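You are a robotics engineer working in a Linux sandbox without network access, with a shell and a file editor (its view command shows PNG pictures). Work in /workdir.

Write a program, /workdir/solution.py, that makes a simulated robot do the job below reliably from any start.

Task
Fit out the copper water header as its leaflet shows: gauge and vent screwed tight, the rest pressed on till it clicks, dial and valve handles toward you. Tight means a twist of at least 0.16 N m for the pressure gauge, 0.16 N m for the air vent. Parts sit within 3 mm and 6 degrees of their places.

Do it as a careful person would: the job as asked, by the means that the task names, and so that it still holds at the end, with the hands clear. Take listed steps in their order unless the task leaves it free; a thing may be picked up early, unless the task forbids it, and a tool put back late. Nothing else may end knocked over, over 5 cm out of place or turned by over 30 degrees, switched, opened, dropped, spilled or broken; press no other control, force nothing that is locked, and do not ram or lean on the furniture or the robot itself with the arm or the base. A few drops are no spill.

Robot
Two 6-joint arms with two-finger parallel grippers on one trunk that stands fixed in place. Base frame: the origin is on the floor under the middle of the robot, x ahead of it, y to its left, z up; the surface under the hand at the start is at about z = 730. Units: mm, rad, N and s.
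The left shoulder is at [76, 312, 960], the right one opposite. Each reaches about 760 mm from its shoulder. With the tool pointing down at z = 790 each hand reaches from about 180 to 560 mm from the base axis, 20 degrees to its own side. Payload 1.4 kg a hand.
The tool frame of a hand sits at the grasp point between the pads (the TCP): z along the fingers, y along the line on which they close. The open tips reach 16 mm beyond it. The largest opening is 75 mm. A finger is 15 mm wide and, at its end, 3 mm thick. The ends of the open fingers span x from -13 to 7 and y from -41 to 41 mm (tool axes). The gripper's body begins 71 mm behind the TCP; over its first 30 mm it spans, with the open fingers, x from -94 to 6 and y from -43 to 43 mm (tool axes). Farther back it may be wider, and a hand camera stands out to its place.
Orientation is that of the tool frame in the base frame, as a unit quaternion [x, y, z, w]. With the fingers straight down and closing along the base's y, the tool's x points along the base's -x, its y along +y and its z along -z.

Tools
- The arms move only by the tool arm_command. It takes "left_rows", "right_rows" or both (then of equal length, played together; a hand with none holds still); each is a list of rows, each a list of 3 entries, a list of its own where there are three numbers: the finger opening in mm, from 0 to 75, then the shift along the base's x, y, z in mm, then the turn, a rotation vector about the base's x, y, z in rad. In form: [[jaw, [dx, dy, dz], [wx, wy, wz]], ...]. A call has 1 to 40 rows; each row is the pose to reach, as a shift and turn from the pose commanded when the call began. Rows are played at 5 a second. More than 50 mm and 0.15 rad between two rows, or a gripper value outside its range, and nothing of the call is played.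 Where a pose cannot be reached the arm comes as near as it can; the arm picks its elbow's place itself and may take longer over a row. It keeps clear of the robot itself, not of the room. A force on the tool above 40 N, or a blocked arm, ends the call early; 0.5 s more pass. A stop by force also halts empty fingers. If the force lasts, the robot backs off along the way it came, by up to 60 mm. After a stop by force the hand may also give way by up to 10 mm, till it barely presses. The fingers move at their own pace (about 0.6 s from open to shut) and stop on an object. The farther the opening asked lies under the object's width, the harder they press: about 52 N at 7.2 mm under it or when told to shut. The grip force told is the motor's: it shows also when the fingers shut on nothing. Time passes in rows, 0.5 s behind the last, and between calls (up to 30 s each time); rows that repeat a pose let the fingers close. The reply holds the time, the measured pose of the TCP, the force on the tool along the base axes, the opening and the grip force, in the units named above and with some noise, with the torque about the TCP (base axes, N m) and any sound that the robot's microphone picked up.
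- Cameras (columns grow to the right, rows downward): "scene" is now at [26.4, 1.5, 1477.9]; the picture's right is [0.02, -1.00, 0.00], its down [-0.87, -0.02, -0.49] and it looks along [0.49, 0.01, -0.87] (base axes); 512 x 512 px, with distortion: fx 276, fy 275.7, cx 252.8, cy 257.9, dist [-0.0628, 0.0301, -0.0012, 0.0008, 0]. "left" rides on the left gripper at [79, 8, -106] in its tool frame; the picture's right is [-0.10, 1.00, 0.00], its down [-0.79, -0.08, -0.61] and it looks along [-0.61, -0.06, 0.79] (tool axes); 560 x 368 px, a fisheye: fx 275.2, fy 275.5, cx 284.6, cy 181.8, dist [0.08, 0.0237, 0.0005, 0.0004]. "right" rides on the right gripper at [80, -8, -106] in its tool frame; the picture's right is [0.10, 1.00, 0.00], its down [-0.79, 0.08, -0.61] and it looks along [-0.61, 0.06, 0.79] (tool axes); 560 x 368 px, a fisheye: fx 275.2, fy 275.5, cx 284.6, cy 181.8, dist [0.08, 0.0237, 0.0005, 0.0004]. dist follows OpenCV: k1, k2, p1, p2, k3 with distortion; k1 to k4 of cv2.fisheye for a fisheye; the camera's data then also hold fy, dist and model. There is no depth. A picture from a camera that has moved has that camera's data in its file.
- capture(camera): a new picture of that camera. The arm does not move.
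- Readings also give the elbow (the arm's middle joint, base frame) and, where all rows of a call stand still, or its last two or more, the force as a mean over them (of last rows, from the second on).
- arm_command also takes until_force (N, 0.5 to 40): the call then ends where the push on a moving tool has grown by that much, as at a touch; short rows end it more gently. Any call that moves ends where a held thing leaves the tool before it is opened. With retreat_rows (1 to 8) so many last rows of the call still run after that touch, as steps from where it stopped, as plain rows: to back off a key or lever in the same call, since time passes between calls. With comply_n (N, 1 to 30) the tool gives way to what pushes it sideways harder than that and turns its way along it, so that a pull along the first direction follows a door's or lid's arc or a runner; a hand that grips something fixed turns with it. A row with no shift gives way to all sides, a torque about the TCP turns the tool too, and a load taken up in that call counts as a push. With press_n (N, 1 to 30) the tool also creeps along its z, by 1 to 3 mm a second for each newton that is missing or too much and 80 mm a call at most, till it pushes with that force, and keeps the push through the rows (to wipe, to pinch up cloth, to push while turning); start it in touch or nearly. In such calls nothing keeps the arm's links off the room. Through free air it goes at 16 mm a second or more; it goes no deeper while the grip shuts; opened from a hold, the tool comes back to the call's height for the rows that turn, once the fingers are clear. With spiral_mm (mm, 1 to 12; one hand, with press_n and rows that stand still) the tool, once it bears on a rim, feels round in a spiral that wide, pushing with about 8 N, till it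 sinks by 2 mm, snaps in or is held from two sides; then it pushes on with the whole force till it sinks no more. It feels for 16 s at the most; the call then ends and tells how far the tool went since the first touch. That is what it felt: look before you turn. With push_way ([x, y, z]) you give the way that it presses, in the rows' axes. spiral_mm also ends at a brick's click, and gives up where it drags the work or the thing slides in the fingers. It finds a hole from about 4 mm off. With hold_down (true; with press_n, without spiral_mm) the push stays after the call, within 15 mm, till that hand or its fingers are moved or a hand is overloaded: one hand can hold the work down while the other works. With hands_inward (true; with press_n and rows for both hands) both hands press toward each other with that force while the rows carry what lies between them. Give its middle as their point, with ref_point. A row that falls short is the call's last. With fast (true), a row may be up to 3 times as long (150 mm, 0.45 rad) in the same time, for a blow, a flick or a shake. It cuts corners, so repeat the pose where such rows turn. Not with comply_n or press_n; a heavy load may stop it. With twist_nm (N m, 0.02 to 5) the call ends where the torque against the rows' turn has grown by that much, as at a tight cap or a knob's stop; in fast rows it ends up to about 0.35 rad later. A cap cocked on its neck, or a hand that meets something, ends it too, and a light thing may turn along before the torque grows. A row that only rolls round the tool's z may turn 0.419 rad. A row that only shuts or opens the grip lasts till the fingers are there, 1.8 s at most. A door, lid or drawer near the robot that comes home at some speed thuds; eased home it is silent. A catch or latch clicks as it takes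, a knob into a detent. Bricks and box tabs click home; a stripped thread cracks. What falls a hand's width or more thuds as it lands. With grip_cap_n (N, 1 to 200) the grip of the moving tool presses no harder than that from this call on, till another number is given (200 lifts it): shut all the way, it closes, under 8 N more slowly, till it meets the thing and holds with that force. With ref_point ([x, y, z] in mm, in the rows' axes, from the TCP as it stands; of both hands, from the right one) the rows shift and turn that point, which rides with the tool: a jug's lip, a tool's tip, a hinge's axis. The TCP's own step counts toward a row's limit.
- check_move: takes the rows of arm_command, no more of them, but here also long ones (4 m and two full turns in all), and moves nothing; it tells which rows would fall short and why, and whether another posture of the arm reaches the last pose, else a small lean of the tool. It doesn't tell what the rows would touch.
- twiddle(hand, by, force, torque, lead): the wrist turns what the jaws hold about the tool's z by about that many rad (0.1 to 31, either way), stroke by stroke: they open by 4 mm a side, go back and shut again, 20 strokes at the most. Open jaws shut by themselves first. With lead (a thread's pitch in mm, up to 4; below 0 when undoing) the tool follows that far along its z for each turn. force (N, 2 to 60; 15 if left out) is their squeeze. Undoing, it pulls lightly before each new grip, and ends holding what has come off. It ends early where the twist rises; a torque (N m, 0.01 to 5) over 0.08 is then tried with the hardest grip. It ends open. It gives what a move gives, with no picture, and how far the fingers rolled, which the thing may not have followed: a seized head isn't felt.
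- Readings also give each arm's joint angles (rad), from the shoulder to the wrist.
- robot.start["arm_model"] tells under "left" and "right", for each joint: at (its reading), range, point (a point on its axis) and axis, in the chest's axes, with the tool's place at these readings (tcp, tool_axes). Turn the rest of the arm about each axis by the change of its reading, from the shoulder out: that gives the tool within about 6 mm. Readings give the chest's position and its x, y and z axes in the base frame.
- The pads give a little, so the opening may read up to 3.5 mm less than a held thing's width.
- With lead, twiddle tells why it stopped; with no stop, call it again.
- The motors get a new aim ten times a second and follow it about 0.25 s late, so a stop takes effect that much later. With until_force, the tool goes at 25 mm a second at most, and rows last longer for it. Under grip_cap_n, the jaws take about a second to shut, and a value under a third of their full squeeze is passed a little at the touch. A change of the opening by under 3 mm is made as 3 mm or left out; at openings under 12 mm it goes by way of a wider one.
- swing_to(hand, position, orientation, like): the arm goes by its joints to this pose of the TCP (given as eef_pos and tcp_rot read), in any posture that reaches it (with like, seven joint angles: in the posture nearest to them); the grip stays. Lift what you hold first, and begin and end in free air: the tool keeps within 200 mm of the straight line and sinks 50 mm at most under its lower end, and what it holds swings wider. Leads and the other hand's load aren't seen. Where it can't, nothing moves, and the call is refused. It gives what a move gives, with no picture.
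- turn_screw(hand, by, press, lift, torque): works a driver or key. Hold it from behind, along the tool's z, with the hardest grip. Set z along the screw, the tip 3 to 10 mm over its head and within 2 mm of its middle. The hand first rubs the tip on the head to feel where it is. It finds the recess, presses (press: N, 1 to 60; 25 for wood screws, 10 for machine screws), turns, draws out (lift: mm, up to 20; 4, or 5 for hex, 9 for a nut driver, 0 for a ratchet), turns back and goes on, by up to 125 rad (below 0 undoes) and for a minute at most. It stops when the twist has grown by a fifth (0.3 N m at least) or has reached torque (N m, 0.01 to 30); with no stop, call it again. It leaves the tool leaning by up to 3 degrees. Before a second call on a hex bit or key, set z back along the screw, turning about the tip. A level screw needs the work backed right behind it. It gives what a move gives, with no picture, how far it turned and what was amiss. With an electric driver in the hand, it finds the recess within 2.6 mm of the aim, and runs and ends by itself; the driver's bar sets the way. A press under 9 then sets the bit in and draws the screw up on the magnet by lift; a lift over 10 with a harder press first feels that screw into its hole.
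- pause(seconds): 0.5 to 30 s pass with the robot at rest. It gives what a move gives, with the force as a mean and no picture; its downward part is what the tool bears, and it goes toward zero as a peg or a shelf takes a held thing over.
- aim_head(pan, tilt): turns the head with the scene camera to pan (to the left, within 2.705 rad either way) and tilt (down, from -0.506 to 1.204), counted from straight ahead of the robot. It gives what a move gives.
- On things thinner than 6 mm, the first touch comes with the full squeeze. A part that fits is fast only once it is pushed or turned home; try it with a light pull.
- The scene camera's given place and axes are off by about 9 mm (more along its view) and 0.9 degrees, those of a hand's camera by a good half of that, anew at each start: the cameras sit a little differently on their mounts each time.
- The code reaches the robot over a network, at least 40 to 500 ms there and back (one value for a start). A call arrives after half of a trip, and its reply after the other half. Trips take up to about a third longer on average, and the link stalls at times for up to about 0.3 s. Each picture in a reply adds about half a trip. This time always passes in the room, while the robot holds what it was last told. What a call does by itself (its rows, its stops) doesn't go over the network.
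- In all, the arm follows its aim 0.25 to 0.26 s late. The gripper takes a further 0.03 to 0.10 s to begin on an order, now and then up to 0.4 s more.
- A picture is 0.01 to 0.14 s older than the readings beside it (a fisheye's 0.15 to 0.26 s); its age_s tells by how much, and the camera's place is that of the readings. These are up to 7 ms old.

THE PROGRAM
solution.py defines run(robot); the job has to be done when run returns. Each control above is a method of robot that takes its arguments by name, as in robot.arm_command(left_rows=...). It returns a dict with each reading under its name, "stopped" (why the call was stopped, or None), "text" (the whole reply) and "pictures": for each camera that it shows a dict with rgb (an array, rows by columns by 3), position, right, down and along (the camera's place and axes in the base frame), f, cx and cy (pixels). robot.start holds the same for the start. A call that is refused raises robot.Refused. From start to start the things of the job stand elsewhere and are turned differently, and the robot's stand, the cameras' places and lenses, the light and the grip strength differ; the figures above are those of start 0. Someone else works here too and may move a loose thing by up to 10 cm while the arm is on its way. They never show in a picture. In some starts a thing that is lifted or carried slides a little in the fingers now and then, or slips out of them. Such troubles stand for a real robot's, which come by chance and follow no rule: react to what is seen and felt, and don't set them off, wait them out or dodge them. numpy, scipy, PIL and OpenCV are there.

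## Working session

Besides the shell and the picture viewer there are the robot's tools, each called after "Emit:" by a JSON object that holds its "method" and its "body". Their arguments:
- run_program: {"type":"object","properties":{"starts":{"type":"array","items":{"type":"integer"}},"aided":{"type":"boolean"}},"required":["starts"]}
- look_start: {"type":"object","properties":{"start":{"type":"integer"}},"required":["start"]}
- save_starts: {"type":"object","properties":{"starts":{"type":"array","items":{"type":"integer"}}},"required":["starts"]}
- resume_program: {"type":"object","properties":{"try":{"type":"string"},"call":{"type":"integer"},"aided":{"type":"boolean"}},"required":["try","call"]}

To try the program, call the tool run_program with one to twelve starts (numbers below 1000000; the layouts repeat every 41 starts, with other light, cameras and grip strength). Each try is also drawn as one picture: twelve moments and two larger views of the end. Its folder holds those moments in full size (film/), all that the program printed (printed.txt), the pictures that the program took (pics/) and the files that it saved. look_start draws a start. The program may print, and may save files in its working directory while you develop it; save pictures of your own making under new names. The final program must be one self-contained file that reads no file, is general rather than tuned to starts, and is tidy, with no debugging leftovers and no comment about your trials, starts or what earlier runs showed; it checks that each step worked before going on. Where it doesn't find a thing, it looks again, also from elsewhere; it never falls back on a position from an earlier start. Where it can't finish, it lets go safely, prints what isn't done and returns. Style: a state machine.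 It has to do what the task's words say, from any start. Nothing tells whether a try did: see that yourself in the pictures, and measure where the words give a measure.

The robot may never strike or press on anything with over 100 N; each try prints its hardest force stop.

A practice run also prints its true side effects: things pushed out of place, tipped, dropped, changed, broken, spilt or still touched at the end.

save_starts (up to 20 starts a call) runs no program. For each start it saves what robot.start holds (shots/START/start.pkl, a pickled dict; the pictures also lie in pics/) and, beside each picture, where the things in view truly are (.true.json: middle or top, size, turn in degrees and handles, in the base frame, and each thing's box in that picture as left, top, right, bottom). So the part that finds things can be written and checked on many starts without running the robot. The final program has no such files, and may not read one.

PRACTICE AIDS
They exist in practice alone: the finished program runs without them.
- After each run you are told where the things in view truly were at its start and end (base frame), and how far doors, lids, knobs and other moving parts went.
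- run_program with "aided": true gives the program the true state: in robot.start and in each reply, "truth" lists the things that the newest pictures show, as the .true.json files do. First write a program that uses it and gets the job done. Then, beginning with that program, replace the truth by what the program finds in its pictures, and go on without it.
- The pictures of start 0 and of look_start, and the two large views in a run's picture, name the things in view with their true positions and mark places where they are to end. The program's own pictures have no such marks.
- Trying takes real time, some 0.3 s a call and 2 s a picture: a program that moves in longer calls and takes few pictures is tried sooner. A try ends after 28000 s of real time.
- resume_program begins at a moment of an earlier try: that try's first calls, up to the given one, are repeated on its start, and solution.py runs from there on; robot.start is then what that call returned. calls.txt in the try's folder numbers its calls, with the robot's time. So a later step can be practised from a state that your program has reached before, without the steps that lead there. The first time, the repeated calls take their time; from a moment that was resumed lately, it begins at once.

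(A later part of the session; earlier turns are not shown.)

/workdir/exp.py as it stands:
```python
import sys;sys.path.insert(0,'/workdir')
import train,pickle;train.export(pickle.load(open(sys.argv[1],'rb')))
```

```bash
cd /workdir && head -c 29000 src/k_job.py
```

```text
# --------------------------------------------------------------------------
# The job: a state machine.  Each state's method does one step, checks it and names the next state.
# --------------------------------------------------------------------------

State = Enum("State", "ORIENT SURVEY CHOOSE SEEK PICK CARRY PUT_DOWN SET_ON PRESS PUSH_HOME SCREW CHECK "
                      "INSPECT RECOVER LAY_DOWN FINISH DONE")

MOST_EFFORTS, MOST_SEARCHES, MOST_TROUBLES = 20, 3, 60
THREAD_TURNS, THREAD_PITCH = 4.0, 1.5
TIGHT = 0.4  # N m over the free thread's torque: well above the 0.16 asked for, as the reading holds some friction.
PECKS = np.array([[0, 0], [1.5, 0], [-1.5, 0], [0, 1.5], [0, -1.5], [3, 0], [-3, 0]])


class Job:
    def __init__(self, robot):
        self.world = Workplace(robot)
        self.part = self.route = self.goal = self.plan = None
        self.width, self.plain = 0.0, False
        self.troubles = self.fumbles = self.inspections = 0

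    @property
    def hand(self):
        return self.world.hand

    def open_parts(self):
        """The parts that are still to be fitted and haven't been given up."""
        def hopeful(p):
            return p.efforts < MOST_EFFORTS and (p.pose is not None or p.searches < MOST_SEARCHES)

        return [p for p in self.world.parts
                if not p.fitted and hopeful(p) and (p.base is None or hopeful(p.base) or p.base.seated and p.base.fast)]

    # ---- seeing what there is

    def orient(self):
        """Parks the arms and finds the header with the head's camera."""
        world = self.world
        world.take(None)
        ahead = world.robot.start["head pan, tilt"][0]
        for tilt, pan in zip(*grid([0.95, 0.75], ahead + np.array([0, 0.6, -0.6, 1.2, -1.2]))):
            view = world.head_view(pan, float(tilt))
            header = world.spot_header(view)
            if header and abs(heading(header.centre) - pan) > 0.2:
                view = world.head_view(heading(header.centre))
                header = world.spot_header(view)
            if header:
                world.anchor(header, view)
                return State.SURVEY
        print("The header was not found.")
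        return State.FINISH

    def survey(self):
        """Looks the bench over and finds the parts, those that are easiest to tell first."""
        world = self.world
        views = world.sweep()
        world.fit_leaflet(views, (20, 12, 7, 4, 2))
        for part in sorted(world.parts, key=lambda p: ["valve", "gauge", "vent", "cap", "pipe"].index(p.kind.name)):
            if part.pose is None:
                world.find(part, views)
        return State.CHOOSE

    def seek(self):
        """Looks for a lost part: from two sides where it was last, then all over the bench."""
        world, part, views = self.world, self.part, []
        part.searches += 1
        for _ in range(2 if part.last is not None else 0):
            views += world.look_at(np.append(part.last[:2], BENCH_Z + 15), [v.eye for v in views])
        if not (views and world.find(part, views, part.last)):
            views += world.sweep([v.eye for v in views] + [world.header.centre + 300 * EZ] * (part.searches > 1))
            for lost in world.parts:
                if lost.pose is None:
                    world.find(lost, views)
        if part.pose is not None:
            part.searches, part.efforts = 0, part.efforts + 1
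        return State.CHOOSE

    # ---- planning

    def picks(self, part, room, play=PLAY, skew=0.0):
        """For each arm, the cost and the tool's pose of each grasp of a part where it lies."""
        kind, costs, tools = part.kind, {}, {}
        lift = 45 if kind.name == "pipe" else 30
        for side, hand in self.world.hands.items():
            cost, tool = (a[0] for a in kind_costs(hand.arm, room, kind, part.pose[None], slice(None), lift, play, skew))
            for shunned_side, T in part.shunned:
                apart = np.linalg.norm(tool[:, :3, 3] - T[:3, 3], axis=1) + 40 * np.linalg.norm(rotvec_of(inv(T) @ tool), axis=1)
                cost = cost + (shunned_side == side) * 5 * np.exp(-(apart / 14) ** 2)
            costs[side], tools[side] = cost, tool
        return costs, tools

    def plan_for(self, part, errand=False, limit=np.inf):
        """Tells whether there is a way to bring a part on, and if so makes it the plan."""
        world = self.world
        room, arms = world.room(part), {side: hand.arm for side, hand in world.hands.items()}
        place = part.pose if part.seated else world.place(part)
        route = Route(arms, room, part.kind, place, world.spots(room)[:0 if part.seated else None], errand)
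        best = limit
        for play, skew in [(PLAY, 0)] + SHIFTS[:1 if part.seated else None]:
            costs, tools = self.picks(part, world.room() if skew else room, play, skew)
            cost, side, k = route.first(costs)
            if cost < best:
                best, self.part, self.route = cost, part, route
                self.width, self.plain = part.kind.widths[k], part.kind.plain[k] and not skew
                self.plan = side, tools[side][k], jaw_for(self.width, play), skew
            if best < min(limit, 12):
                break
        return best < limit

    def endangered(self, other, part):
        """Whether another part would be hard to get at once this one stands on the header."""
        world = self.world
        if np.linalg.norm((other.centre - world.place(part)[:3, 3])[:2]) > 220 or other.kind.name == "pipe":
            return False
        later = min(c.min() for c in self.picks(other, world.room(other, [Thing(part.shape, world.place(part))]))[0].values())
        return later > 3.5 and later > 1 + min(c.min() for c in self.picks(other, world.room(other))[0].values())

    def choose(self):
        """Takes up the leaflet's next step; parts that are in its way, or that it would shut in, are moved first."""
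        parts = self.open_parts()
        if not parts:
            return State.INSPECT
        for self.part in parts:
            if self.part.pose is None:
                return State.SEEK
        due = sorted((p for p in parts if p.step == parts[0].step), key=lambda p: not p.seated)
        part = self.part = due[0]
        if part.seated:
            if part.kind.threaded:
                return State.SCREW
            if (part.fast or part.presses % 2 == 0) and self.plan_for(part):
                return State.PICK
            part.efforts += 5 * part.fast
            return State.CHOOSE if part.fast else State.PUSH_HOME
        loose = [p for p in parts if not p.seated]
        for limit, part in [(limit, part) for limit in (14, np.inf) for part in due]:
            if self.plan_for(part, limit=limit):
                for other in loose:
                    if other is not part and self.endangered(other, part) and self.plan_for(other, True):
                        break
                return State.PICK
        ends = np.array([due[0].centre, self.world.place(due[0])[:3, 3]])
        near = {p: np.linalg.norm((ends - p.centre)[:, :2], axis=1).min() for p in loose if p is not due[0]}
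        for other in sorted(near, key=near.get):
            if near[other] < 130 and other.kind.name != "pipe" and self.plan_for(other, True):
                return State.PICK
        due[0].efforts += 4
        due[0].lose()
        return State.CHOOSE

    # ---- taking and leaving

    def follow(self, goal):
        """Looks at the part again, and gives the pose that the tool should take now instead of goal."""
        part, before = self.part, self.part.pose
        self.world.look(self.hand, part)
        if part.pose is None or (np.abs(part.miss(before, part.pose)) > np.repeat([12, 20 * DEG], 3)).any():
            raise Trouble("the %s isn't where it was" % part.name)
        return part.motion(before, part.pose) @ goal

    def come_round(self, goal, jaw):
        """Brings the open fingers round the part, guided by their camera; gives the tool's pose there."""
        world, hand, part = self.world, self.hand, self.part
        way = hand.way_out(world.room(), goal, jaw)
        hand.travel(world.room(), pose(way) @ goal, jaw)
        part.spread = part.spread + (not part.seated) * spread_of([2, 2, 0.7], 2 * DEG)
        for share, tolerance in ((0.35, 3), (0, 1.2)):
            goal = self.follow(goal)
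            if not np.isfinite(tool_costs(hand.arm, world.room(part), goal[None], jaw, 10, 2.5)[0]):
                raise Trouble("the fingers have no room round the %s" % part.name)
            hand.settle(pose(share * way) @ goal, tolerance)
        return goal

    def let_go(self, jaw=None):
        """Opens the fingers, draws them off the part and looks at how it stands."""
        world, hand, part = self.world, self.hand, self.part
        hand.grip(jaw or jaw_for(hand.width + 1))
        hand.part, part.spread = None, spread_of([1.5, 1.5, 1], 3 * DEG)
        hand.glide(pose(hand.way_out(world.room(), hand.tool, hand.jaw)) @ hand.tool)
        world.look(hand, part)
        if part.pose is None:
            raise Trouble("the %s isn't where it was left" % part.name)
        world.seat(part)

    def pick(self):
        """Takes hold of the part as planned, and lifts it unless it stands on its place."""
        side, goal, jaw, skew = self.plan
        hand = self.world.take(side)
        part, self.fumbles = self.part, 0
        part.efforts += 1
        part.shunned.append((side, goal))
        goal = self.come_round(goal, jaw)
        hand.grip(0)
        if not -4.5 < hand.width - self.width < 2.5:
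            raise Trouble("the fingers didn't get the %s" % part.name)
        hand.part, hand.clicked = part, False
        hand.grasp = hand.taken = inv(part.pose) @ skewed(goal, -skew, part.pose) @ pose(apply(inv(goal), hand.tool[:3, 3]) * [1, 0, 1])
        if part.seated:
            return State.PRESS
        hand.glide(raised(hand.tool, 45 if part.kind.name == "pipe" else 30), 8)
        self.world.look(hand)
        part.shunned.pop()
        return State.CARRY

    def carry(self):
        """Carries the part over its place, or over a rest on the bench from which it can be taken anew."""
        world, hand, part = self.world, self.hand, self.part
        trusted = self.plain and (hand.sure > 0.4 or part.efforts > 6)
        self.goal, final = self.route.goal(hand.side, hand.grasp, jaw_for(self.width), trusted)
        if self.goal is None:
            return State.LAY_DOWN
        grasp = hand.grasp
        hand.travel(world.room(), raised(self.goal, part.kind.entry + 22 if final else 28) @ grasp)
        world.look(hand)
        if np.linalg.norm(rotvec_of(inv(grasp) @ hand.grasp)) > 8 * DEG:
            raise Trouble("the %s has swung in the fingers" % part.name)
        return State.SET_ON if final else State.PUT_DOWN

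    def steer(self, goal, tolerance):
        """Moves the held part to a pose, as far as the readings tell."""
        hand = self.hand
        hand.settle(self.part.motion(hand.held, goal) @ hand.tool, tolerance, 8)

    def put_down(self):
        """Sets the part down on the bench."""
        hand, part = self.hand, self.part
        self.steer(raised(self.goal, 5), 2.5)
        hand.sink(0.5 - part.miss(hand.held, self.goal)[2], 8)
        hand.sink(14, 2.4, TOUCH / 2)
        part.lay(raised(hand.held, part.miss(hand.held, self.goal)[2]), spread_of(2, 3 * DEG))
        if hand.force[2] > TOUCH:
            hand.relax()
        self.let_go()
        return State.CHOOSE

    # ---- fitting

    def bring(self, goal, tolerance):
        """Steers the held part to a pose till a picture shows it there."""
        for _ in range(5):
            self.steer(goal, tolerance)
            self.world.look(self.hand)
            miss = self.part.miss(self.part.pose, goal)
            if np.linalg.norm(miss[:2]) < tolerance and abs(miss[2]) < 2 and np.linalg.norm(miss[3:]) < 1.5 * DEG:
                return
        if np.linalg.norm(miss[:3]) > 3 or np.linalg.norm(miss[3:]) > 3 * DEG:
            raise Trouble("the %s couldn't be steered to its place" % self.part.name)

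    def height(self):
        """How far the held part is above its place, by the readings."""
        return self.hand.held[2, 3] + FLEX * self.hand.force[2] - self.world.place(self.part)[2, 3]

    def slide_on(self):
        """Lowers a part that is to be pressed on; tells whether it got past the rim before it met resistance."""
        entry = self.part.kind.entry
        binds = 8 if self.part.kind.name == "valve" else 1
        return self.hand.sink(entry + 13, 3.8, TOUCH) and self.height() < (entry + binds) / 2

    def start_thread(self):
        """Lowers a threaded part and rubs it round on its socket; tells whether a picture shows it in there."""
        hand, part = self.hand, self.part
        hand.sink(10, 3.5, BUMP)
        hand.dither(2.0)
        self.world.look(hand, strained=True)
        miss = part.miss(part.pose, self.goal)
        inside = -miss[2] < part.kind.entry - 2.2 and np.linalg.norm(miss[:2]) < 3 and np.linalg.norm(miss[3:]) < 5 * DEG
        return inside and (hand.sure > 0.5 or part.efforts > 6)

    def set_on(self):
        """Lowers the part onto its stub or into its socket; where it meets the rim, it tries a little to the side."""
        world, hand, part = self.world, self.hand, self.part
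        threaded, above = part.kind.threaded, raised(self.goal, part.kind.entry + 4)
        away = spin(EZ, heading(self.goal[:3, 3] - apply(hand.tool, CAMERA)))
        for peck in PECKS * (1 if threaded else 1.4):
            self.bring(pose(apply(away, [*peck, 0])) @ above, 0.75 if threaded else 1.2)
            if self.start_thread() if threaded else self.slide_on():
                break
            hand.relax()
            hand.glide(raised(hand.tool, max(part.kind.entry + 6 - self.height(), 5)), 4)
            world.look(hand)
        else:
            raise Trouble("the %s didn't go in" % part.name)
        part.seated = True
        if not threaded:
            return State.PRESS
        hand.relax()
        part.pose = raised(self.goal, THREAD_TURNS * THREAD_PITCH)
        self.let_go()
        return State.CHOOSE

    def press(self):
        """Presses the held part on till it clicks, and turns its handle to the front."""
        world, hand, part = self.world, self.hand, self.part
        place = world.place(part)
        if not part.fast:
            part.presses += 1
            part.fast = hand.press(place[:3, 3], self.height() + 4)
        for _ in range(5 if part.fast and not part.kind.round else 0):
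            world.look(hand, strained=True)
            if abs(world.twist(part)) < 1.5 * DEG:
                break
            hand.push(np.array([0, 0, 0, 0, 0, np.clip(world.twist(part), -0.3, 0.3)]), place[:3, 3])
        part.pose = raised(place, 0 if part.fast else max(self.height(), 1)) @ spin(EZ, -world.twist(part))
        self.let_go()
        return State.CHECK

    def push_home(self):
        """Presses a part home from above with the shut fingertips, where a grip on it wouldn't hold."""
        world, part = self.world, self.part
        part.efforts, part.presses = part.efforts + 1, part.presses + 1
        tools = pushing_tools(apply(part.pose, 2 * part.kind.middle))
        costs = {side: tool_costs(hand.arm, world.room(part), tools, 0) + 3 * np.abs(tools[:, 2, 0] + 0.3)
                 for side, hand in world.hands.items()}
        side = min(costs, key=lambda s: costs[s].min())
        if not np.isfinite(costs[side].min()):
            raise Trouble("no arm can push on the %s" % part.name)
        hand, goal = world.take(side), tools[costs[side].argmin()]
        hand.travel(world.room(), raised(goal, 28), 0)
        for rise in (10, 5):
            goal = self.follow(goal)
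            hand.settle(raised(goal, rise), 1)
        hand.clicked = False
        if hand.sink(18, 3, TOUCH):
            part.fast = hand.press(part.pose[:3, 3], part.pose[2, 3] - world.place(part)[2, 3] + 5)
        if part.fast:
            part.pose = raised(part.pose, world.place(part)[2, 3] - part.pose[2, 3])
        hand.glide(raised(goal, 25), 6)
        return State.CHECK

    def check(self):
        """Judges the part that was just fitted; a valve's handle is seen best from the front."""
        world, part = self.world, self.part
        if part.fast and part.kind.name == "valve":
            part.spread = spread_of(0.7, [DEG, DEG, 5 * DEG])
            world.look_at(part.centre, distance=190.0, frontal=True)
        self.judge(part, (5 if part.kind.threaded or part.efforts > 10 else 3) * DEG)
        return State.CHOOSE

    def judge(self, part, tolerance):
        """Counts a part as fitted if it is fast on its place and faces the right way."""
        twist = self.world.twist(part)
        part.fitted = part.seated and part.fast and abs(twist) < tolerance
        if part.fitted:
            part.pose = self.world.place(part) @ spin(EZ, -twist)
        elif part.fast:
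            part.efforts += 3

    def screw(self):
        """Turns a threaded part down from above, stroke by stroke, till it is tight."""
        world, part = self.world, self.part
        part.efforts += 1
        jaw, height = (70, 57) if part.kind.name == "gauge" else (46, 52)
        top = apply(world.place(part), [0, 0, height + THREAD_TURNS * THREAD_PITCH])
        ranges = {side: stroke_range(hand.arm, world.room(part), top - 6 * EZ, jaw) for side, hand in world.hands.items()}
        side = min(ranges, key=ranges.get)
        cost, lean, first, last = ranges[side]
        if not np.isfinite(cost):
            raise Trouble("no arm can turn the %s" % part.name)
        hand = world.take(side)
        free, tight, begun = [], False, part.turned

        def tools(azimuths):
            drop = min(part.turned / (2 * np.pi), THREAD_TURNS) * THREAD_PITCH
            return turning_tool(top - drop * EZ, azimuths, lean)

        def start():
            """The gauge can only be taken by its faces or across its rim."""
            return first if part.kind.round else first - (first + DEG - heading(part.pose[:3, 0])) % (np.pi / 2) + DEG

        at = start()
        self.come_round(tools(at), jaw)
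        while not tight:
            if part.turned > max(THREAD_TURNS * 2 * np.pi, begun) + 2 * np.pi:
                raise Trouble("the %s doesn't get tight" % part.name)
            hand.grip(0)
            if hand.width < 15:
                raise Trouble("the fingers didn't get the %s" % part.name)
            loaded, careful = 0.0, False
            while at > last + DEG and not tight:
                easy = (THREAD_TURNS - 0.14) * 2 * np.pi - part.turned
                careful = careful or easy < 3 * DEG
                step = min(at - last, 2.5 * DEG if careful else easy)
                before = hand.tool
                whole = hand.stroke(tools(np.linspace(at, at - step, 2 + int(step / 0.12))[1:]), None if careful else 0.5)
                step = step if whole else -rotvec_of(hand.tool @ inv(before))[2]
                at, part.turned = at - step, part.turned + step
                part.pose = nudge([0, 0, -step * THREAD_PITCH / (2 * np.pi)], -step * EZ, top) @ part.pose
                if whole and not careful:
                    free.append(hand.moment[2])
                torque = hand.moment[2] - (np.median(free) if free else 0.1)
                loaded = (loaded + step) * (torque > TIGHT / 2)
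                tight, careful = careful and (torque > TIGHT or loaded > 20 * DEG), careful or not whole
            hand.relax()
            if not tight:
                hand.grip(jaw)
                back, at = at, start()
                hand.stroke(tools(np.linspace(back, at, 2 + int((at - back) / 0.12))[1:]))
                hand.settle(tools(at), 1.3)
                part.spread = spread_of(0.3, [0.3 * DEG, 0.3 * DEG, 4 * DEG])
                self.follow(tools(at))
        part.fast, part.pose = True, world.place(part) @ spin(EZ, -world.twist(part))
        self.let_go(jaw)
        return State.CHECK

    # ---- the end, and what goes wrong

    def inspect(self):
        """Looks the header over; a part that is missing or faces the wrong way is taken up again."""
        world, views = self.world, []
        self.inspections += 1
        for y in (110, -110):
            views += world.look_at(apply(world.header.pose, [0, y, 90]), distance=260.0, frontal=True)
        views = [view for view in views if view.sure > 0.4]
        for part in world.parts:
            if part.fitted and views:
                part.spread = spread_of(0.5, [0.7 * DEG, 0.7 * DEG, 2.5 * DEG])
                refine(views, world.scene(), [part], (4, 3, 2))
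                share, area = np.array([view.agreement(world.scene(), part) for view in views]).T
                self.judge(part, 5.5 * DEG)
                if area.sum() > 400 and share @ area < 0.3 * area.sum():
                    part.lose()
        return State.CHOOSE if self.open_parts() and self.inspections < 3 else State.FINISH

    def recover(self):
        """After a trouble: takes the strain off; a loose part in the hand is carried on, anything else let go."""
        world, hand = self.world, self.hand
        hand.relax()
        if hand.part and not hand.part.seated:
            self.fumbles += 1
            self.plain = self.plain and self.fumbles < 2
            if self.fumbles > 3:
                return State.LAY_DOWN
            if world.room().clearance(hand.arm, hand.q, hand.width, hand.load) < 12:
                hand.glide(raised(hand.tool, 20), 6)
            world.look(hand)
            return State.CARRY
        if hand.part or hand.jaw == 0 and hand.width > 6:
            hand.part = None
            hand.grip(jaw_for(hand.width))
        if world.room().clearance(hand.arm, hand.q, hand.width) < 12:
            hand.glide(pose(hand.way_out(world.room(), hand.tool, hand.width)) @ hand.tool, 8)
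        return State.CHOOSE if self.part else State.SURVEY if world.header else State.ORIENT

    def lay_down(self):
        """Lowers a part that can't be brought anywhere till it touches something, and lets it go there."""
        hand, part = self.hand, self.part
        part.efforts += 2
        try:
            hand.sink(hand.headroom(self.world.room()), 4, TOUCH)
            hand.relax()
        finally:
            part.pose, hand.part = hand.held, None
        self.let_go()
        return State.CHOOSE

    def finish(self):
        """Lets go, parks the arms and tells what isn't done."""
        world = self.world
        try:
            if self.hand.part and not self.hand.part.seated:
                self.lay_down()
            self.recover()
            world.take(None)
        except (Trouble, world.robot.Refused) as trouble:
            print("The arms are not parked: %s." % trouble)
        left = [part.name for part in world.parts if not part.fitted]
        print("Not done: %s." % ", ".join(left) if left else "The header is fitted out.")
        return State.DONE

    def step(self, state):
        try:
            return getattr(self, state.name.lower())()
        except (Trouble, self.world.robot.Refused) as trouble:
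            print("%s: %s." % (state.name, trouble))
            self.troubles += 1
            return State.RECOVER if self.troubles < MOST_TROUBLES else State.FINISH


def run(robot):
    job, state = Job(robot), State.ORIENT
    while state is not State.DONE:
        state = job.step(state)
```

```bash
cd /workdir && cat build.py dev.py t/full.py t/aid.py t/bench.py t/bsum.py t/bv.py; tail -2 train3.txt
```

```text
"""build.py final | build.py dev FILE [RUN CALL]"""
import glob,sys
src='\n\n'.join(open(f).read() for f in sorted(glob.glob('/workdir/src/*.py')))
if sys.argv[1]=='dev':
    src+=open('/workdir/rec.py').read()+'\nRESUME=%r\n'%((sys.argv[3],int(sys.argv[4])) if len(sys.argv)>3 else None,)+open(sys.argv[2]).read()
open('/workdir/solution.py','w').write(src);compile(src,'s','exec');print(len(src.splitlines()),'lines')
"""dev loader: executes the src files into this namespace"""
import glob as _g, pickle, time, sys, os, json
for _f in sorted(_g.glob(''+os.environ.get('SRC','/workdir/src')+'/*.py')): exec(compile(open(_f).read(),_f,'exec'))
np.set_printoptions(precision=2,suppress=True,linewidth=170)
def qof(r,h): return np.delete(np.array(r[h+'_joint angles']),2)
def Tof(r,h): return pose(r[h+'_eef_pos'],Rotation.from_quat(r[h+'_tcp_rot']).as_matrix())
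def load(run):
    return pickle.load(open(_g.glob(f'/workdir/runs/{run}*')[0]+'/log.pkl','rb'))
def start_truth(s):
    T={}
    for c in ['scene','left','right']:
        for t in json.load(open(f'/workdir/shots/{s%41}/pics/000_{c}.true.json'))['things']: T[(t['name'],tuple(t['centre']))]=t
    return list(T.values())
def header_from_truth(tr):
    d={t['name']:np.array(t['centre']) for t in tr}
    u=unit(d['orange pipe']-d['blue pipe']); T=pose([*d['blue pipe'][:2],730])@spin(EZ,heading(u))
    return T@pose([95,-285,0])
def run(robot):
    J=begin(robot,RESUME);R=J.world.robot;state=State[R.label];line=''
    while state is not State.DONE:
        mark(J,state.name,True)
        try: new=J.step(state)
        except Exception: print('CRASH [%d]'%R.n,traceback.format_exc()[-900:]);break
        if new is State.RECOVER: print('  ^ [%d]'%R.n,J.part and J.part.name)
        if J.troubles>12 and new is State.RECOVER: print('too many troubles');break
        state=new
    mark(J,'END')
# dev: lean on the truth where the pictures fail
TR={}
def truth_now(W):
    R=W.robot;return [t for t in (R.truth or []) if t['name'].split()[-1] in('valve','pipe','cap','vent','gauge')]
def offset(W):
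    if 'D' not in TR:
        d={t['name']:np.array(t['centre']) for ts in TR['seen'] for t in ts}
        if 'blue pipe' not in d or 'orange pipe' not in d: return None
        u=unit(d['orange pipe']-d['blue pipe']);TR['D']=W.header.pose@inv(pose([*d['blue pipe'][:2],730])@spin(EZ,heading(u))@pose([95,-285,0]))
    return TR['D']
def mid_of(p): return np.array([5,0,32.]) if p.kind.name=='valve' else p.kind.middle
TR['seen']=[]
_confirm=Workplace.confirm
def confirm(W,parts,view,target):
    ts=truth_now(W);TR['seen'].append(ts);D=offset(W)
    if D is None: return
    keep=[p for p in parts if not any(t['name'] in p.name and np.linalg.norm(apply(D,t['centre'])-apply(p.pose,mid_of(p)))<6 for t in ts)]
    _confirm(W,[p for p in keep if p.kind.name!='pipe' or p is target],view,target)
Workplace.confirm=confirm
_find=Workplace.find
def find(W,part,views,near=None,radius=170.):
    ok=_find(W,part,views,near,radius);D=offset(W)
    if D is None: return ok
    ts=[]
    for seen in TR['seen'][::-1][:len(views)]:
        ts+=[t for t in seen if t['name'] in part.name and not any(np.linalg.norm(np.array(t['centre'])-u['centre'])<10 for u in ts)]
    ts=[t for t in ts if not any(p is not part and p.kind is part.kind and p.pose is not None and np.linalg.norm(apply(D,t['centre'])-apply(p.pose,mid_of(p)))<10 for p in W.parts)]
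    if ok and (not ts or any(np.linalg.norm(apply(D,t['centre'])-apply(part.pose,mid_of(part)))<6 and abs(angle_between(part.pose[:3,2],EZ)/DEG-t['tilt'])<12 for t in ts)): return ok
    if not ts: return ok
    t=ts[0];print('  AID [%d]'%W.robot.n,part.name,'wrong' if ok else 'not found');part.pose=None
    a,r=grid(circle(45),circle(1 if part.kind.round else 24));T=pose(apply(D,t['centre']))@spin(EZ,a)@spin(EY,t['tilt']*DEG)@spin(EZ,r)@pose(-mid_of(part))
    if t['tilt']==0: T=(D@pose(t['centre'])@spin(EZ,(t['yaw']-90)*DEG)@pose(-mid_of(part)))[None]
    vs=sorted(views,key=lambda v:np.linalg.norm(v.eye-T[0,:3,3]))[:4]
    for v in vs: v.expect([])
    T=T[np.argmax(sum(v.match(part.shape,T,4,2) for v in vs)+100*np.minimum(apply(T,part.shape.surface(5)[0])[...,2].min(1)-728,0))];part.lay(T,spread_of(1.5,3*DEG));W.seat(part);return True
Workplace.find=find
"""bench.py out.pkl step RUN... : looks redone offline, errors against the truth"""
from lib import *
P=kit()
def errors(p,T,truth):
    ts=[t for t in truth if is_part(t) and t['name'] in p.name]
    if not ts or T is None: return None
    c=[(apply(T,[5,0,32] if p.kind.name=='valve' else [0,0,t['size'][2]/2])-np.array(t['centre']),t) for t in ts];e,t=min(c,key=lambda c:np.linalg.norm(c[0]))
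    tl=angle_between(T[:3,2],EZ)/DEG;tl=min(tl,180-tl) if p.kind.name=='pipe' else tl;tt=min(t['tilt'],180-t['tilt']) if p.kind.name=='pipe' else t['tilt']
    return np.array([*e,tl-tt,0 if p.kind.round else wrap(heading(T[:3,1])-t['yaw']*DEG)/DEG*(abs(T[2,1])<.8)])
def cases(run):
    st=int(rundir(run).split('start')[1]);L=reclog(run);H=header_from_truth(start_truth(st));taken=None
    for e in L:
        if 'mark' in e:
            state=e['mark'];cur=e['job']['part']
            if state=='PICK': taken=None
        if e.get('call')=='capture': cap=e
        if 'view' in e and cap['before']['header'] is not None:
            h=cap['before']['hands'][e['side']]
            if h['part'] is not None and taken is None: taken=h['rest']['taken']
            yield dict(run=run,n=e['n'],state=state,cur=cur and cur[1],cap=cap,caller=e.get('caller'),side=e['side'],taken=taken,H=H,L=L,old=e)
def redo(c,fresh=True):
    W=world_of(c['L'],c['cap']['before']);W.robot.p=pic_of(c['cap']);hand=W.hands[c['side']]
    for h in W.hands.values(): h.arm.error[:]=h.arm.error
    for p in W.parts:
        if p.pose is not None: p.pose=rigid(p.pose)
    if hand.part:
        hand.taken=rigid(c['taken']);hand.grasp=hand.taken if fresh else rigid(hand.grasp)
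    part=W.parts[c['cur']] if c['cur'] is not None else None
    v=W.look(hand,part if c['caller'] in('follow','let_go') else None,c['caller'] in('press','start_thread'));return W,hand,part,v
if __name__=='__main__':
    out=[];Workplace.find=lambda *a,**k:False
    for run in sys.argv[3:]:
        for c in list(cases(run))[::int(sys.argv[2])]:
            if c['state'] in('SURVEY','SEEK','INSPECT') or c['cur'] is None or not eval(os.environ.get('IF','1')): continue
            W,hand,part,v=redo(c);D=c['H']@inv(W.header.pose);e=errors(part,None if part.pose is None else D@part.pose,c['cap']['reply'].get('truth') or [])
            r=dict(run=run,n=c['n'],kind=part.kind.name,name=part.name,caller=c['caller'],held=bool(hand.part),seated=part.seated,vsure=v.sure,lost=part.pose is None,e=e,T=part.pose,eye=v.eye)
            r['sure']=hand.sure if hand.part else 0 if part.pose is None else support(v,W.scene(),part)[0];r['wide']=bool(hand.part) and not np.allclose(hand.taken,rigid(c['taken']))
            out.append(r)
    pickle.dump(out,open(sys.argv[1],'wb'))
from lib import *
R=[r for f in sys.argv[1:] for r in pickle.load(open(f,'rb'))]
print('view sure pct',np.percentile([r['vsure'] for r in R],[2,10,50]),'lost',[(r['run'][4:],r['n']) for r in R if r['lost']])
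for key in sorted({(r['held'],bool(r['seated']),r['kind']) for r in R}):
    G=[r for r in R if (r['held'],bool(r['seated']),r['kind'])==key and r['e'] is not None]
    if not G: continue
    E=np.array([r['e'] for r in G]);print('%-5s %-6s %-5s n%3d'%('held'*key[0],'seated'*key[1],key[2],len(G)),'mean',E.mean(0).round(1),'sd',E.std(0).round(1),'max',np.abs(E).max(0).round(1),'sure',np.percentile([r['sure'] for r in G],[0,10,50]),'wide',sum(r['wide'] for r in G))
if 'V' in os.environ:
  for r in R:
    if r['e'] is not None and (np.abs(r['e'])>[2.5,2.5,3,3,2.8]).any(): print(r['run'],r['n'],r['name'],r['caller'],'held'*r['held'],'wide'*r['wide'],r['e'].round(1),'%.2f %.2f'%(r['vsure'],r['sure']))
"""bv.py RUN cols zoom half n... : redone looks, cropped round the part: raw + painted with overlay"""
from bench import *
Workplace.find=lambda *a,**k:False
_lose=Part.lose;Part.lose=lambda p:None
cols,sc,half=int(sys.argv[2]),int(sys.argv[3]),int(sys.argv[4]);ns=list(map(int,sys.argv[5:]));ims=[]
for c in cases(sys.argv[1]):
    if c['n'] not in ns: continue
    W,hand,part,v=redo(c);rgb=W.robot.p['rgb'];scene=W.scene()+[part]*bool(hand.part);m=np.clip(v.pixels(part.centre).astype(int),half,v.lens.size-half)
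    _,_,px,nr,lb=v.contour(scene,[part]);off,su=v.edges(px,nr,lb,2)
    print(c['n'],part.name,'agree',np.round(v.agreement(scene,part),2),'support',np.round(support(v,scene,part),2))
    for im in (rgb,paint(v.shares)):
        im=cv2.resize(im,None,fx=sc,fy=sc,interpolation=cv2.INTER_CUBIC);q=np.rint((px+.5)*sc-.5).astype(int)
        for (x,y),s in zip(q,su): im[y:y+2,x:x+2]=(0,255,0) if s>.25 else (255,0,255)
        im=np.ascontiguousarray(im[(m[1]-half)*sc:(m[1]+half)*sc,(m[0]-half)*sc:(m[0]+half)*sc][::-1,::-1]);cv2.putText(im,str(c['n']),(5,20),0,.7,(0,255,255),2);ims.append(im)
montage(ims,cols,'a',False)
29048 0.92 0.3332
29706 0.94 0.3295
```

```bash
cd /workdir && while pgrep -f "train.py 130" >/dev/null; do sleep 10; done; tail -2 train3.txt; ./py exp.py net3.pkl
```

```text
31028 0.97 0.3219
31685 0.99 0.3168
```

```bash
cd /workdir && ls runs | tail -12; (IF="c['cap']['before']['hands'][c['side']]['part'] is not None" ./py t/bench.py b1.pkl 1 035_start21 &  IF="c['cap']['before']['hands'][c['side']]['part'] is not None" ./py t/bench.py b2.pkl 1 035_start23; wait); V=1 ./py t/bsum.py b1.pkl b2.pkl
```

```text
034_start30
035_start0
035_start1
035_start10
035_start21
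035_start23
035_start26
035_start29
035_start3
036_start30
037_start30
038_start0
view sure pct [0.55 0.63 0.83] lost []
held         cap   n  9 mean [ 0.1 -0.1  0.  -0.1  0. ] sd [0.8 0.9 0.8 0.6 0. ] max [1.5 1.4 1.3 0.9 0. ] sure [0.68 0.73 0.79] wide 0
held         gauge n 88 mean [ 0.7 -0.8 -2.  -0.4 -0.6] sd [1.  1.6 3.  3.9 1.6] max [ 3.7  4.4  6.4 18.7 14.3] sure [0.28 0.41 0.72] wide 4
held         pipe  n 25 mean [ 0.3  0.  -1.1  0.2  0. ] sd [0.7 0.7 0.8 0.8 0. ] max [2.1 1.4 2.1 1.8 0. ] sure [0.43 0.5  0.64] wide 0
held         valve n 37 mean [ 0.1 -0.3 -0.5 -0.6  0.2] sd [0.7 1.1 0.8 2.2 1.9] max [2.2 3.5 1.8 8.9 5.5] sure [0.23 0.46 0.7 ] wide 3
held         vent  n 13 mean [ 0.   0.5  0.  -0.6  0. ] sd [0.3 1.  1.  0.7 0. ] max [0.6 2.8 2.2 1.7 0. ] sure [0.75 0.78 0.89] wide 0
held  seated cap   n  3 mean [0.4 0.3 1.1 0.9 0. ] sd [0.5 0.7 0.8 0.5 0. ] max [1.1 1.4 1.8 1.6 0. ] sure [0.68 0.7  0.78] wide 0
held  seated pipe  n  6 mean [ 0.4 -0.1 -1.5  1.2  0. ] sd [0.8 0.8 0.9 0.9 0. ] max [1.5 1.2 2.8 2.7 0. ] sure [0.43 0.45 0.56] wide 0
held  seated valve n  5 mean [-0.2 -0.6  0.2 -0.2 -1.7] sd [0.3 0.2 0.5 0.6 2.1] max [0.5 0.8 0.6 0.9 4.9] sure [0.57 0.58 0.66] wide 0
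035_start21 239 air vent pick held  [-0.6  2.8 -0.2  1.1  0. ] 0.83 0.80
035_start21 604 white valve press held  [-0.2 -0.5  0.6 -0.9 -3.4] 0.73 0.61
035_start21 606 white valve press held  [-0.4 -0.7  0.6 -0.8 -4.9] 0.70 0.57
035_start21 621 blue valve carry held  [ 0.5 -0.2 -0.6 -0.3  3.2] 0.55 0.78
035_start21 719 red valve carry held wide [ 1.2 -3.5 -0.2  5.5  5.3] 0.85 0.70
035_start21 721 red valve carry held wide [ 1.  -3.4 -0.3 -7.8  5.5] 0.74 0.78
035_start21 725 red valve bring held wide [ 2.2 -3.2  0.2 -8.9  5.4] 0.90 0.79
035_start23 35 pressure gauge pick held  [-1.3 -0.8 -0.6  3.6  0.7] 0.84 0.50
035_start23 37 pressure gauge carry held  [-0.1 -0.8 -0.9  4.1  0.1] 0.84 0.56
035_start23 40 pressure gauge bring held  [-0.4 -0.1 -1.8  4.   0.9] 0.77 0.44
035_start23 44 pressure gauge bring held  [ 0.1  0.1 -1.8  3.8  0.1] 0.80 0.45
035_start23 60 pressure gauge pick held  [ -3.7  -0.4  -1.2  -0.4 -14.3] 0.69 0.51
035_start23 62 pressure gauge carry held wide [-1.7 -4.4 -1.6 -1.7  2.9] 0.80 0.58
035_start23 68 pressure gauge bring held  [ -3.1   0.8  -0.6 -12.9  -0.1] 0.76 0.39
035_start23 179 pressure gauge carry held  [ 1.3  1.5  6.1 -2.4 -0.6] 0.66 0.42
035_start23 185 pressure gauge bring held  [ 1.8  2.1  5.2 -1.6 -0.6] 0.49 0.41
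035_start23 187 pressure gauge bring held  [ 1.8  2.6  5.3 -1.7 -0.7] 0.63 0.41
035_start23 189 pressure gauge bring held  [ 0.8  2.   5.3 -3.2 -1.2] 0.62 0.38
035_start23 191 pressure gauge bring held wide [-0.2  2.  -5.2 18.7  1.3] 0.63 0.61
035_start23 193 pressure gauge bring held  [ 1.1  1.2  5.3 -2.2 -1. ] 0.63 0.41
035_start23 195 pressure gauge bring held  [ 0.9  1.9  5.2 -3.4 -0.9] 0.65 0.37
035_start23 200 pressure gauge set_on held  [ 1.2  0.8  2.4 -3.8 -0.8] 0.59 0.46
035_start23 203 pressure gauge set_on held wide [ 0.3  1.2 -6.4 16.8  2.6] 0.61 0.63
035_start23 206 pressure gauge bring held  [ 1.3  1.3  5.  -2.1 -1.1] 0.64 0.40
035_start23 208 pressure gauge bring held wide [ 1.1  4.1 -2.4 17.4  0.4] 0.65 0.64
035_start23 213 pressure gauge bring held  [ 1.2  2.8  4.6 -2.1 -0.3] 0.67 0.48
035_start23 219 pressure gauge bring held  [ 0.2  3.2  4.7 -2.8  0.4] 0.75 0.43
035_start23 224 pressure gauge set_on held  [ 0.9  2.2  4.9 -2.5  0.4] 0.65 0.43
035_start23 259 pressure gauge pick held  [ 3.1  0.3 -1.7 -1.5 -0.9] 0.66 0.78
035_start23 261 pressure gauge carry held  [ 1.  -1.9 -3.6 -1.3 -0.2] 0.80 0.85
035_start23 263 pressure gauge bring held  [ 1.3 -1.9 -3.7 -1.  -0.8] 0.82 0.75
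035_start23 265 pressure gauge bring held  [ 1.  -1.9 -4.2 -1.2 -0.7] 0.82 0.74
035_start23 267 pressure gauge bring held  [ 1.2 -1.9 -4.7 -1.7 -0.7] 0.82 0.76
035_start23 269 pressure gauge bring held  [ 1.9 -2.2 -4.3 -1.5 -0.8] 0.79 0.77
035_start23 271 pressure gauge bring held  [ 1.6 -1.6 -3.9 -1.7 -0.8] 0.82 0.74
035_start23 273 pressure gauge bring held  [ 1.7 -1.6 -4.4 -1.3 -0.8] 0.79 0.72
035_start23 276 pressure gauge recover held  [ 1.6 -1.9 -4.3 -1.3 -0.8] 0.82 0.76
035_start23 278 pressure gauge carry held  [ 1.3 -2.2 -3.7 -1.5 -0.8] 0.93 0.84
035_start23 280 pressure gauge bring held  [ 0.8 -1.7 -4.2 -1.7 -1.1] 0.90 0.79
035_start23 282 pressure gauge bring held  [ 0.6 -2.3 -4.  -1.4 -0.7] 0.85 0.73
035_start23 284 pressure gauge bring held  [ 1.4 -1.7 -4.1 -1.5 -1. ] 0.89 0.73
035_start23 286 pressure gauge bring held  [ 1.3 -1.8 -4.  -1.6 -1. ] 0.90 0.70
035_start23 288 pressure gauge bring held  [ 1.2 -1.4 -3.9 -0.9 -0.9] 0.88 0.77
035_start23 290 pressure gauge bring held  [ 1.4 -1.4 -3.5 -1.7 -0.7] 0.86 0.67
035_start23 293 pressure gauge recover held  [ 0.7 -2.  -4.4 -2.1 -0.8] 0.92 0.82
035_start23 295 pressure gauge carry held  [ 0.7 -1.9 -3.9 -1.4 -0.3] 0.93 0.83
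035_start23 297 pressure gauge bring held  [ 1.1 -1.8 -3.5 -0.8 -0.8] 0.87 0.80
035_start23 299 pressure gauge bring held  [ 0.7 -2.3 -4.  -1.4 -0.6] 0.86 0.69
035_start23 301 pressure gauge bring held  [ 0.9 -1.8 -4.2 -1.1 -0.6] 0.86 0.71
035_start23 303 pressure gauge bring held  [ 0.9 -1.9 -4.1 -1.2 -0.6] 0.90 0.64
035_start23 305 pressure gauge bring held  [ 2.2 -1.9 -3.8 -0.8 -1.1] 0.86 0.70
035_start23 307 pressure gauge bring held  [ 1.1 -1.4 -4.  -1.5 -1. ] 0.87 0.69
035_start23 310 pressure gauge recover held  [ 0.9 -2.1 -4.7 -1.7 -1. ] 0.92 0.78
035_start23 312 pressure gauge carry held  [ 1.  -2.2 -3.6 -1.  -0.4] 0.95 0.80
035_start23 314 pressure gauge bring held  [ 1.1 -2.3 -3.7 -1.5 -1. ] 0.86 0.76
035_start23 316 pressure gauge bring held  [ 1.6 -2.  -4.3 -1.5 -0.6] 0.85 0.72
035_start23 318 pressure gauge bring held  [ 1.3 -1.7 -4.5 -1.4 -0.7] 0.89 0.67
035_start23 320 pressure gauge bring held  [ 1.9 -2.  -4.3 -1.8 -1.1] 0.86 0.73
035_start23 322 pressure gauge bring held  [ 1.5 -1.7 -4.  -1.4 -1. ] 0.88 0.72
035_start23 324 pressure gauge bring held  [ 1.  -2.  -4.4 -1.2 -0.5] 0.84 0.72
035_start23 327 pressure gauge recover held  [ 1.2 -1.5 -3.9 -1.7 -0.6] 0.90 0.80
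035_start23 329 pressure gauge carry held  [ 0.8 -2.  -4.  -1.2 -1.1] 0.93 0.80
035_start23 331 pressure gauge bring held  [ 0.8 -2.2 -4.3 -1.1 -0.8] 0.86 0.79
035_start23 333 pressure gauge bring held  [ 1.  -1.9 -4.3 -2.1 -0.5] 0.87 0.78
035_start23 335 pressure gauge bring held  [ 1.2 -2.  -4.2 -1.3 -0.7] 0.85 0.70
035_start23 337 pressure gauge bring held  [ 1.5 -1.6 -3.7 -1.2 -0.8] 0.88 0.69
035_start23 339 pressure gauge bring held  [ 0.9 -1.6 -4.1 -2.  -0.9] 0.88 0.65
035_start23 341 pressure gauge bring held  [ 1.9 -1.8 -4.2 -2.  -1. ] 0.89 0.78
035_start23 344 pressure gauge recover held  [ 0.7 -1.6 -3.9 -1.3 -1. ] 0.90 0.82
035_start23 346 pressure gauge carry held  [ 1.2 -1.4 -3.5 -1.9 -0.4] 0.94 0.81
035_start23 348 pressure gauge bring held  [ 1.1 -2.1 -3.8 -1.7 -0.9] 0.84 0.74
035_start23 350 pressure gauge bring held  [ 1.2 -2.3 -4.2 -1.2 -0.5] 0.90 0.74
035_start23 352 pressure gauge bring held  [ 0.7 -1.8 -3.7 -1.4 -0.8] 0.88 0.68
035_start23 354 pressure gauge bring held  [ 1.6 -2.2 -4.3 -1.2 -0.7] 0.88 0.66
035_start23 356 pressure gauge bring held  [ 2.  -1.6 -4.6 -1.5 -0.2] 0.87 0.74
035_start23 358 pressure gauge bring held  [ 0.8 -1.3 -4.4 -1.5 -0.5] 0.86 0.71
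```

```bash
cd /workdir && ./py t/bv.py 035_start21 4 4 60 719 725 621 606 && cp v/a.png v/a1.png && ./py t/bv.py 035_start23 4 3 80 185 191 261 312 && cp v/a.png v/a2.png
```

```text
606 white valve agree [   0.81 1457.12] support [  0.57 256.  ]
621 blue valve agree [   0.94 1834.48] support [  0.78 454.  ]
719 red valve agree [  0.87 560.02] support [  0.7 105. ]
725 red valve agree [  0.86 571.4 ] support [  0.79 188.  ]
185 pressure gauge agree [  0.75 953.92] support [  0.41 103.  ]
191 pressure gauge agree [   0.86 1218.92] support [  0.61 108.  ]
261 pressure gauge agree [   0.92 1742.07] support [  0.85 182.  ]
312 pressure gauge agree [   0.92 1747.7 ] support [  0.8 186. ]
```

View /workdir/v/a1.png

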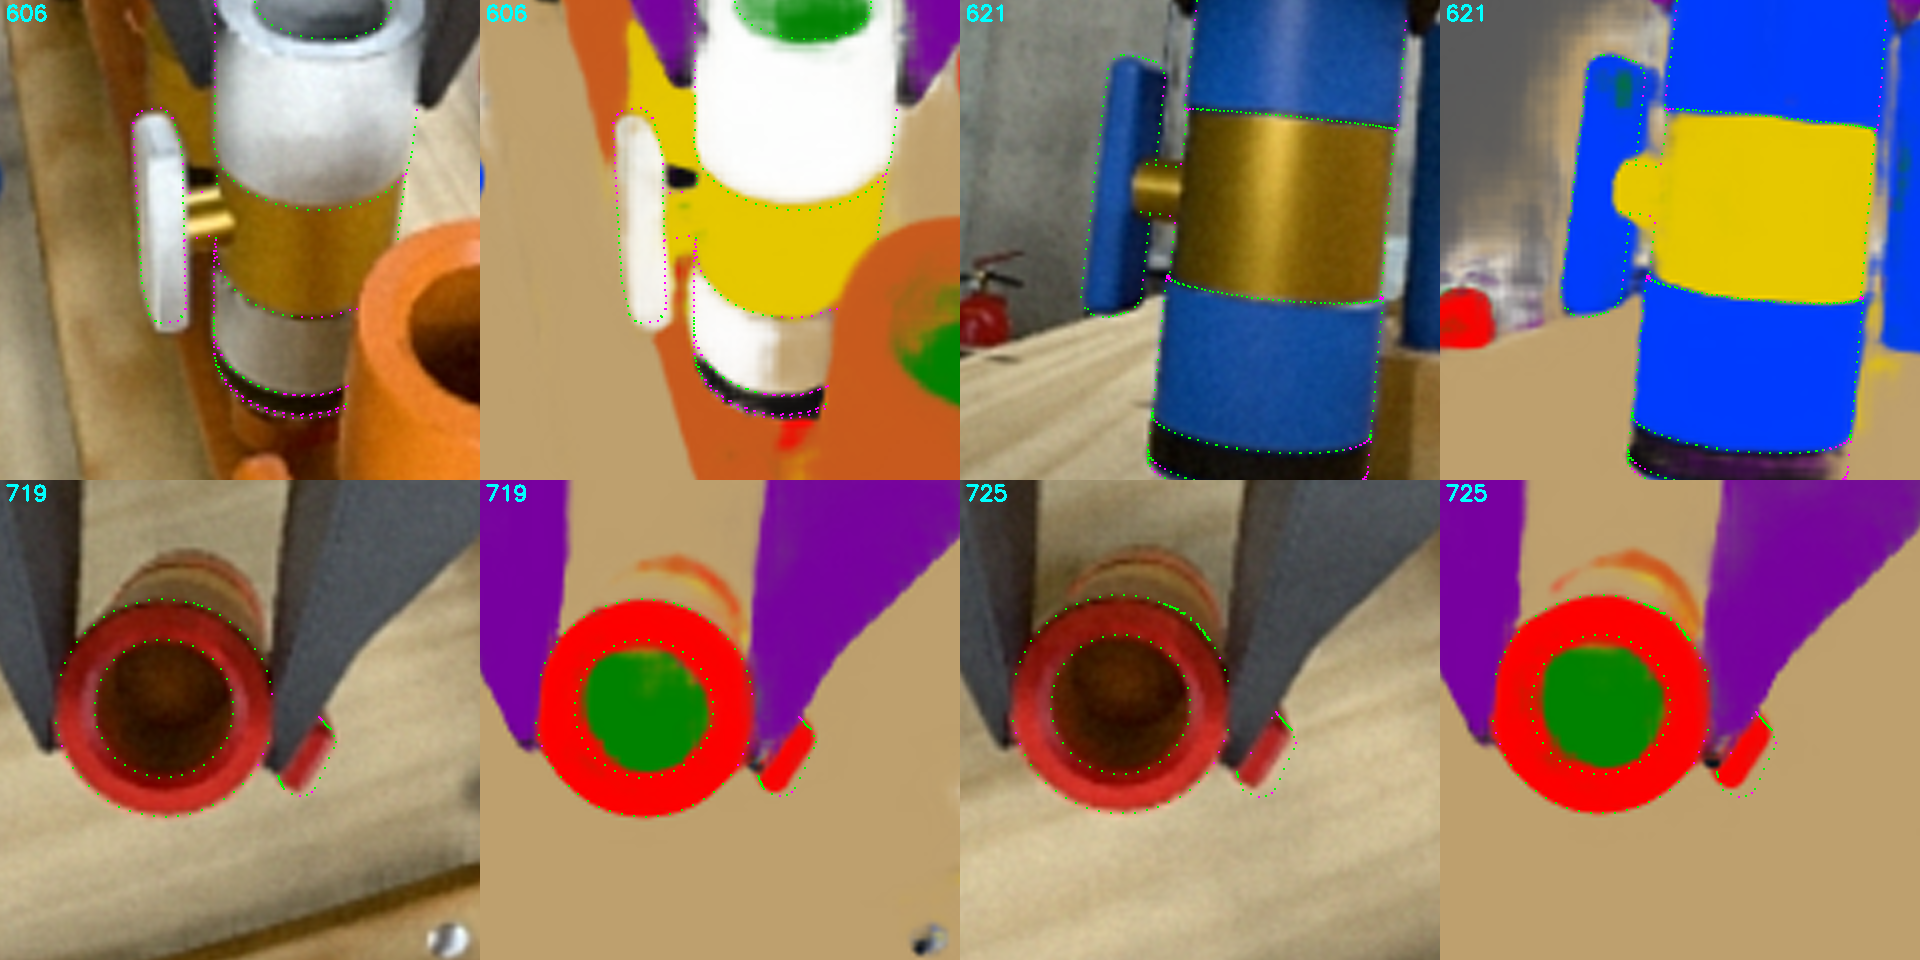

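View /workdir/v/a2.png

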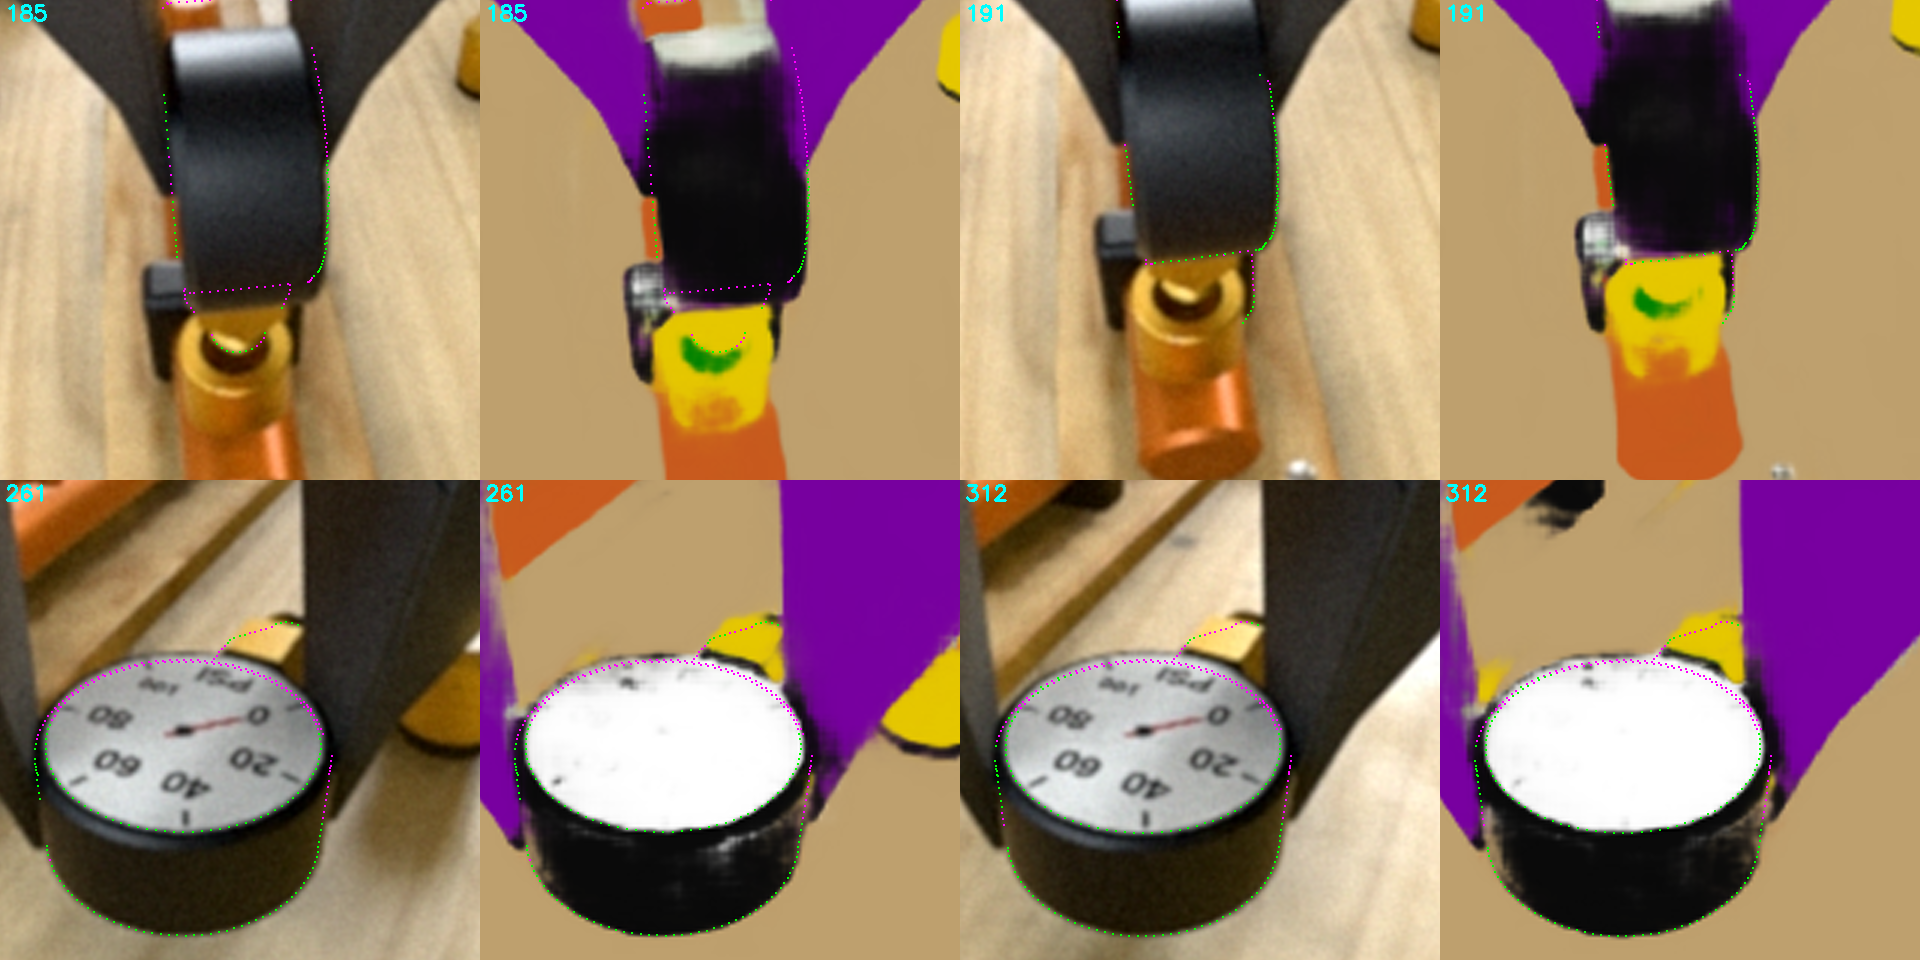

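```bash
cd /workdir && ./py build.py dev t/full.py
```

```text
3076 lines
```

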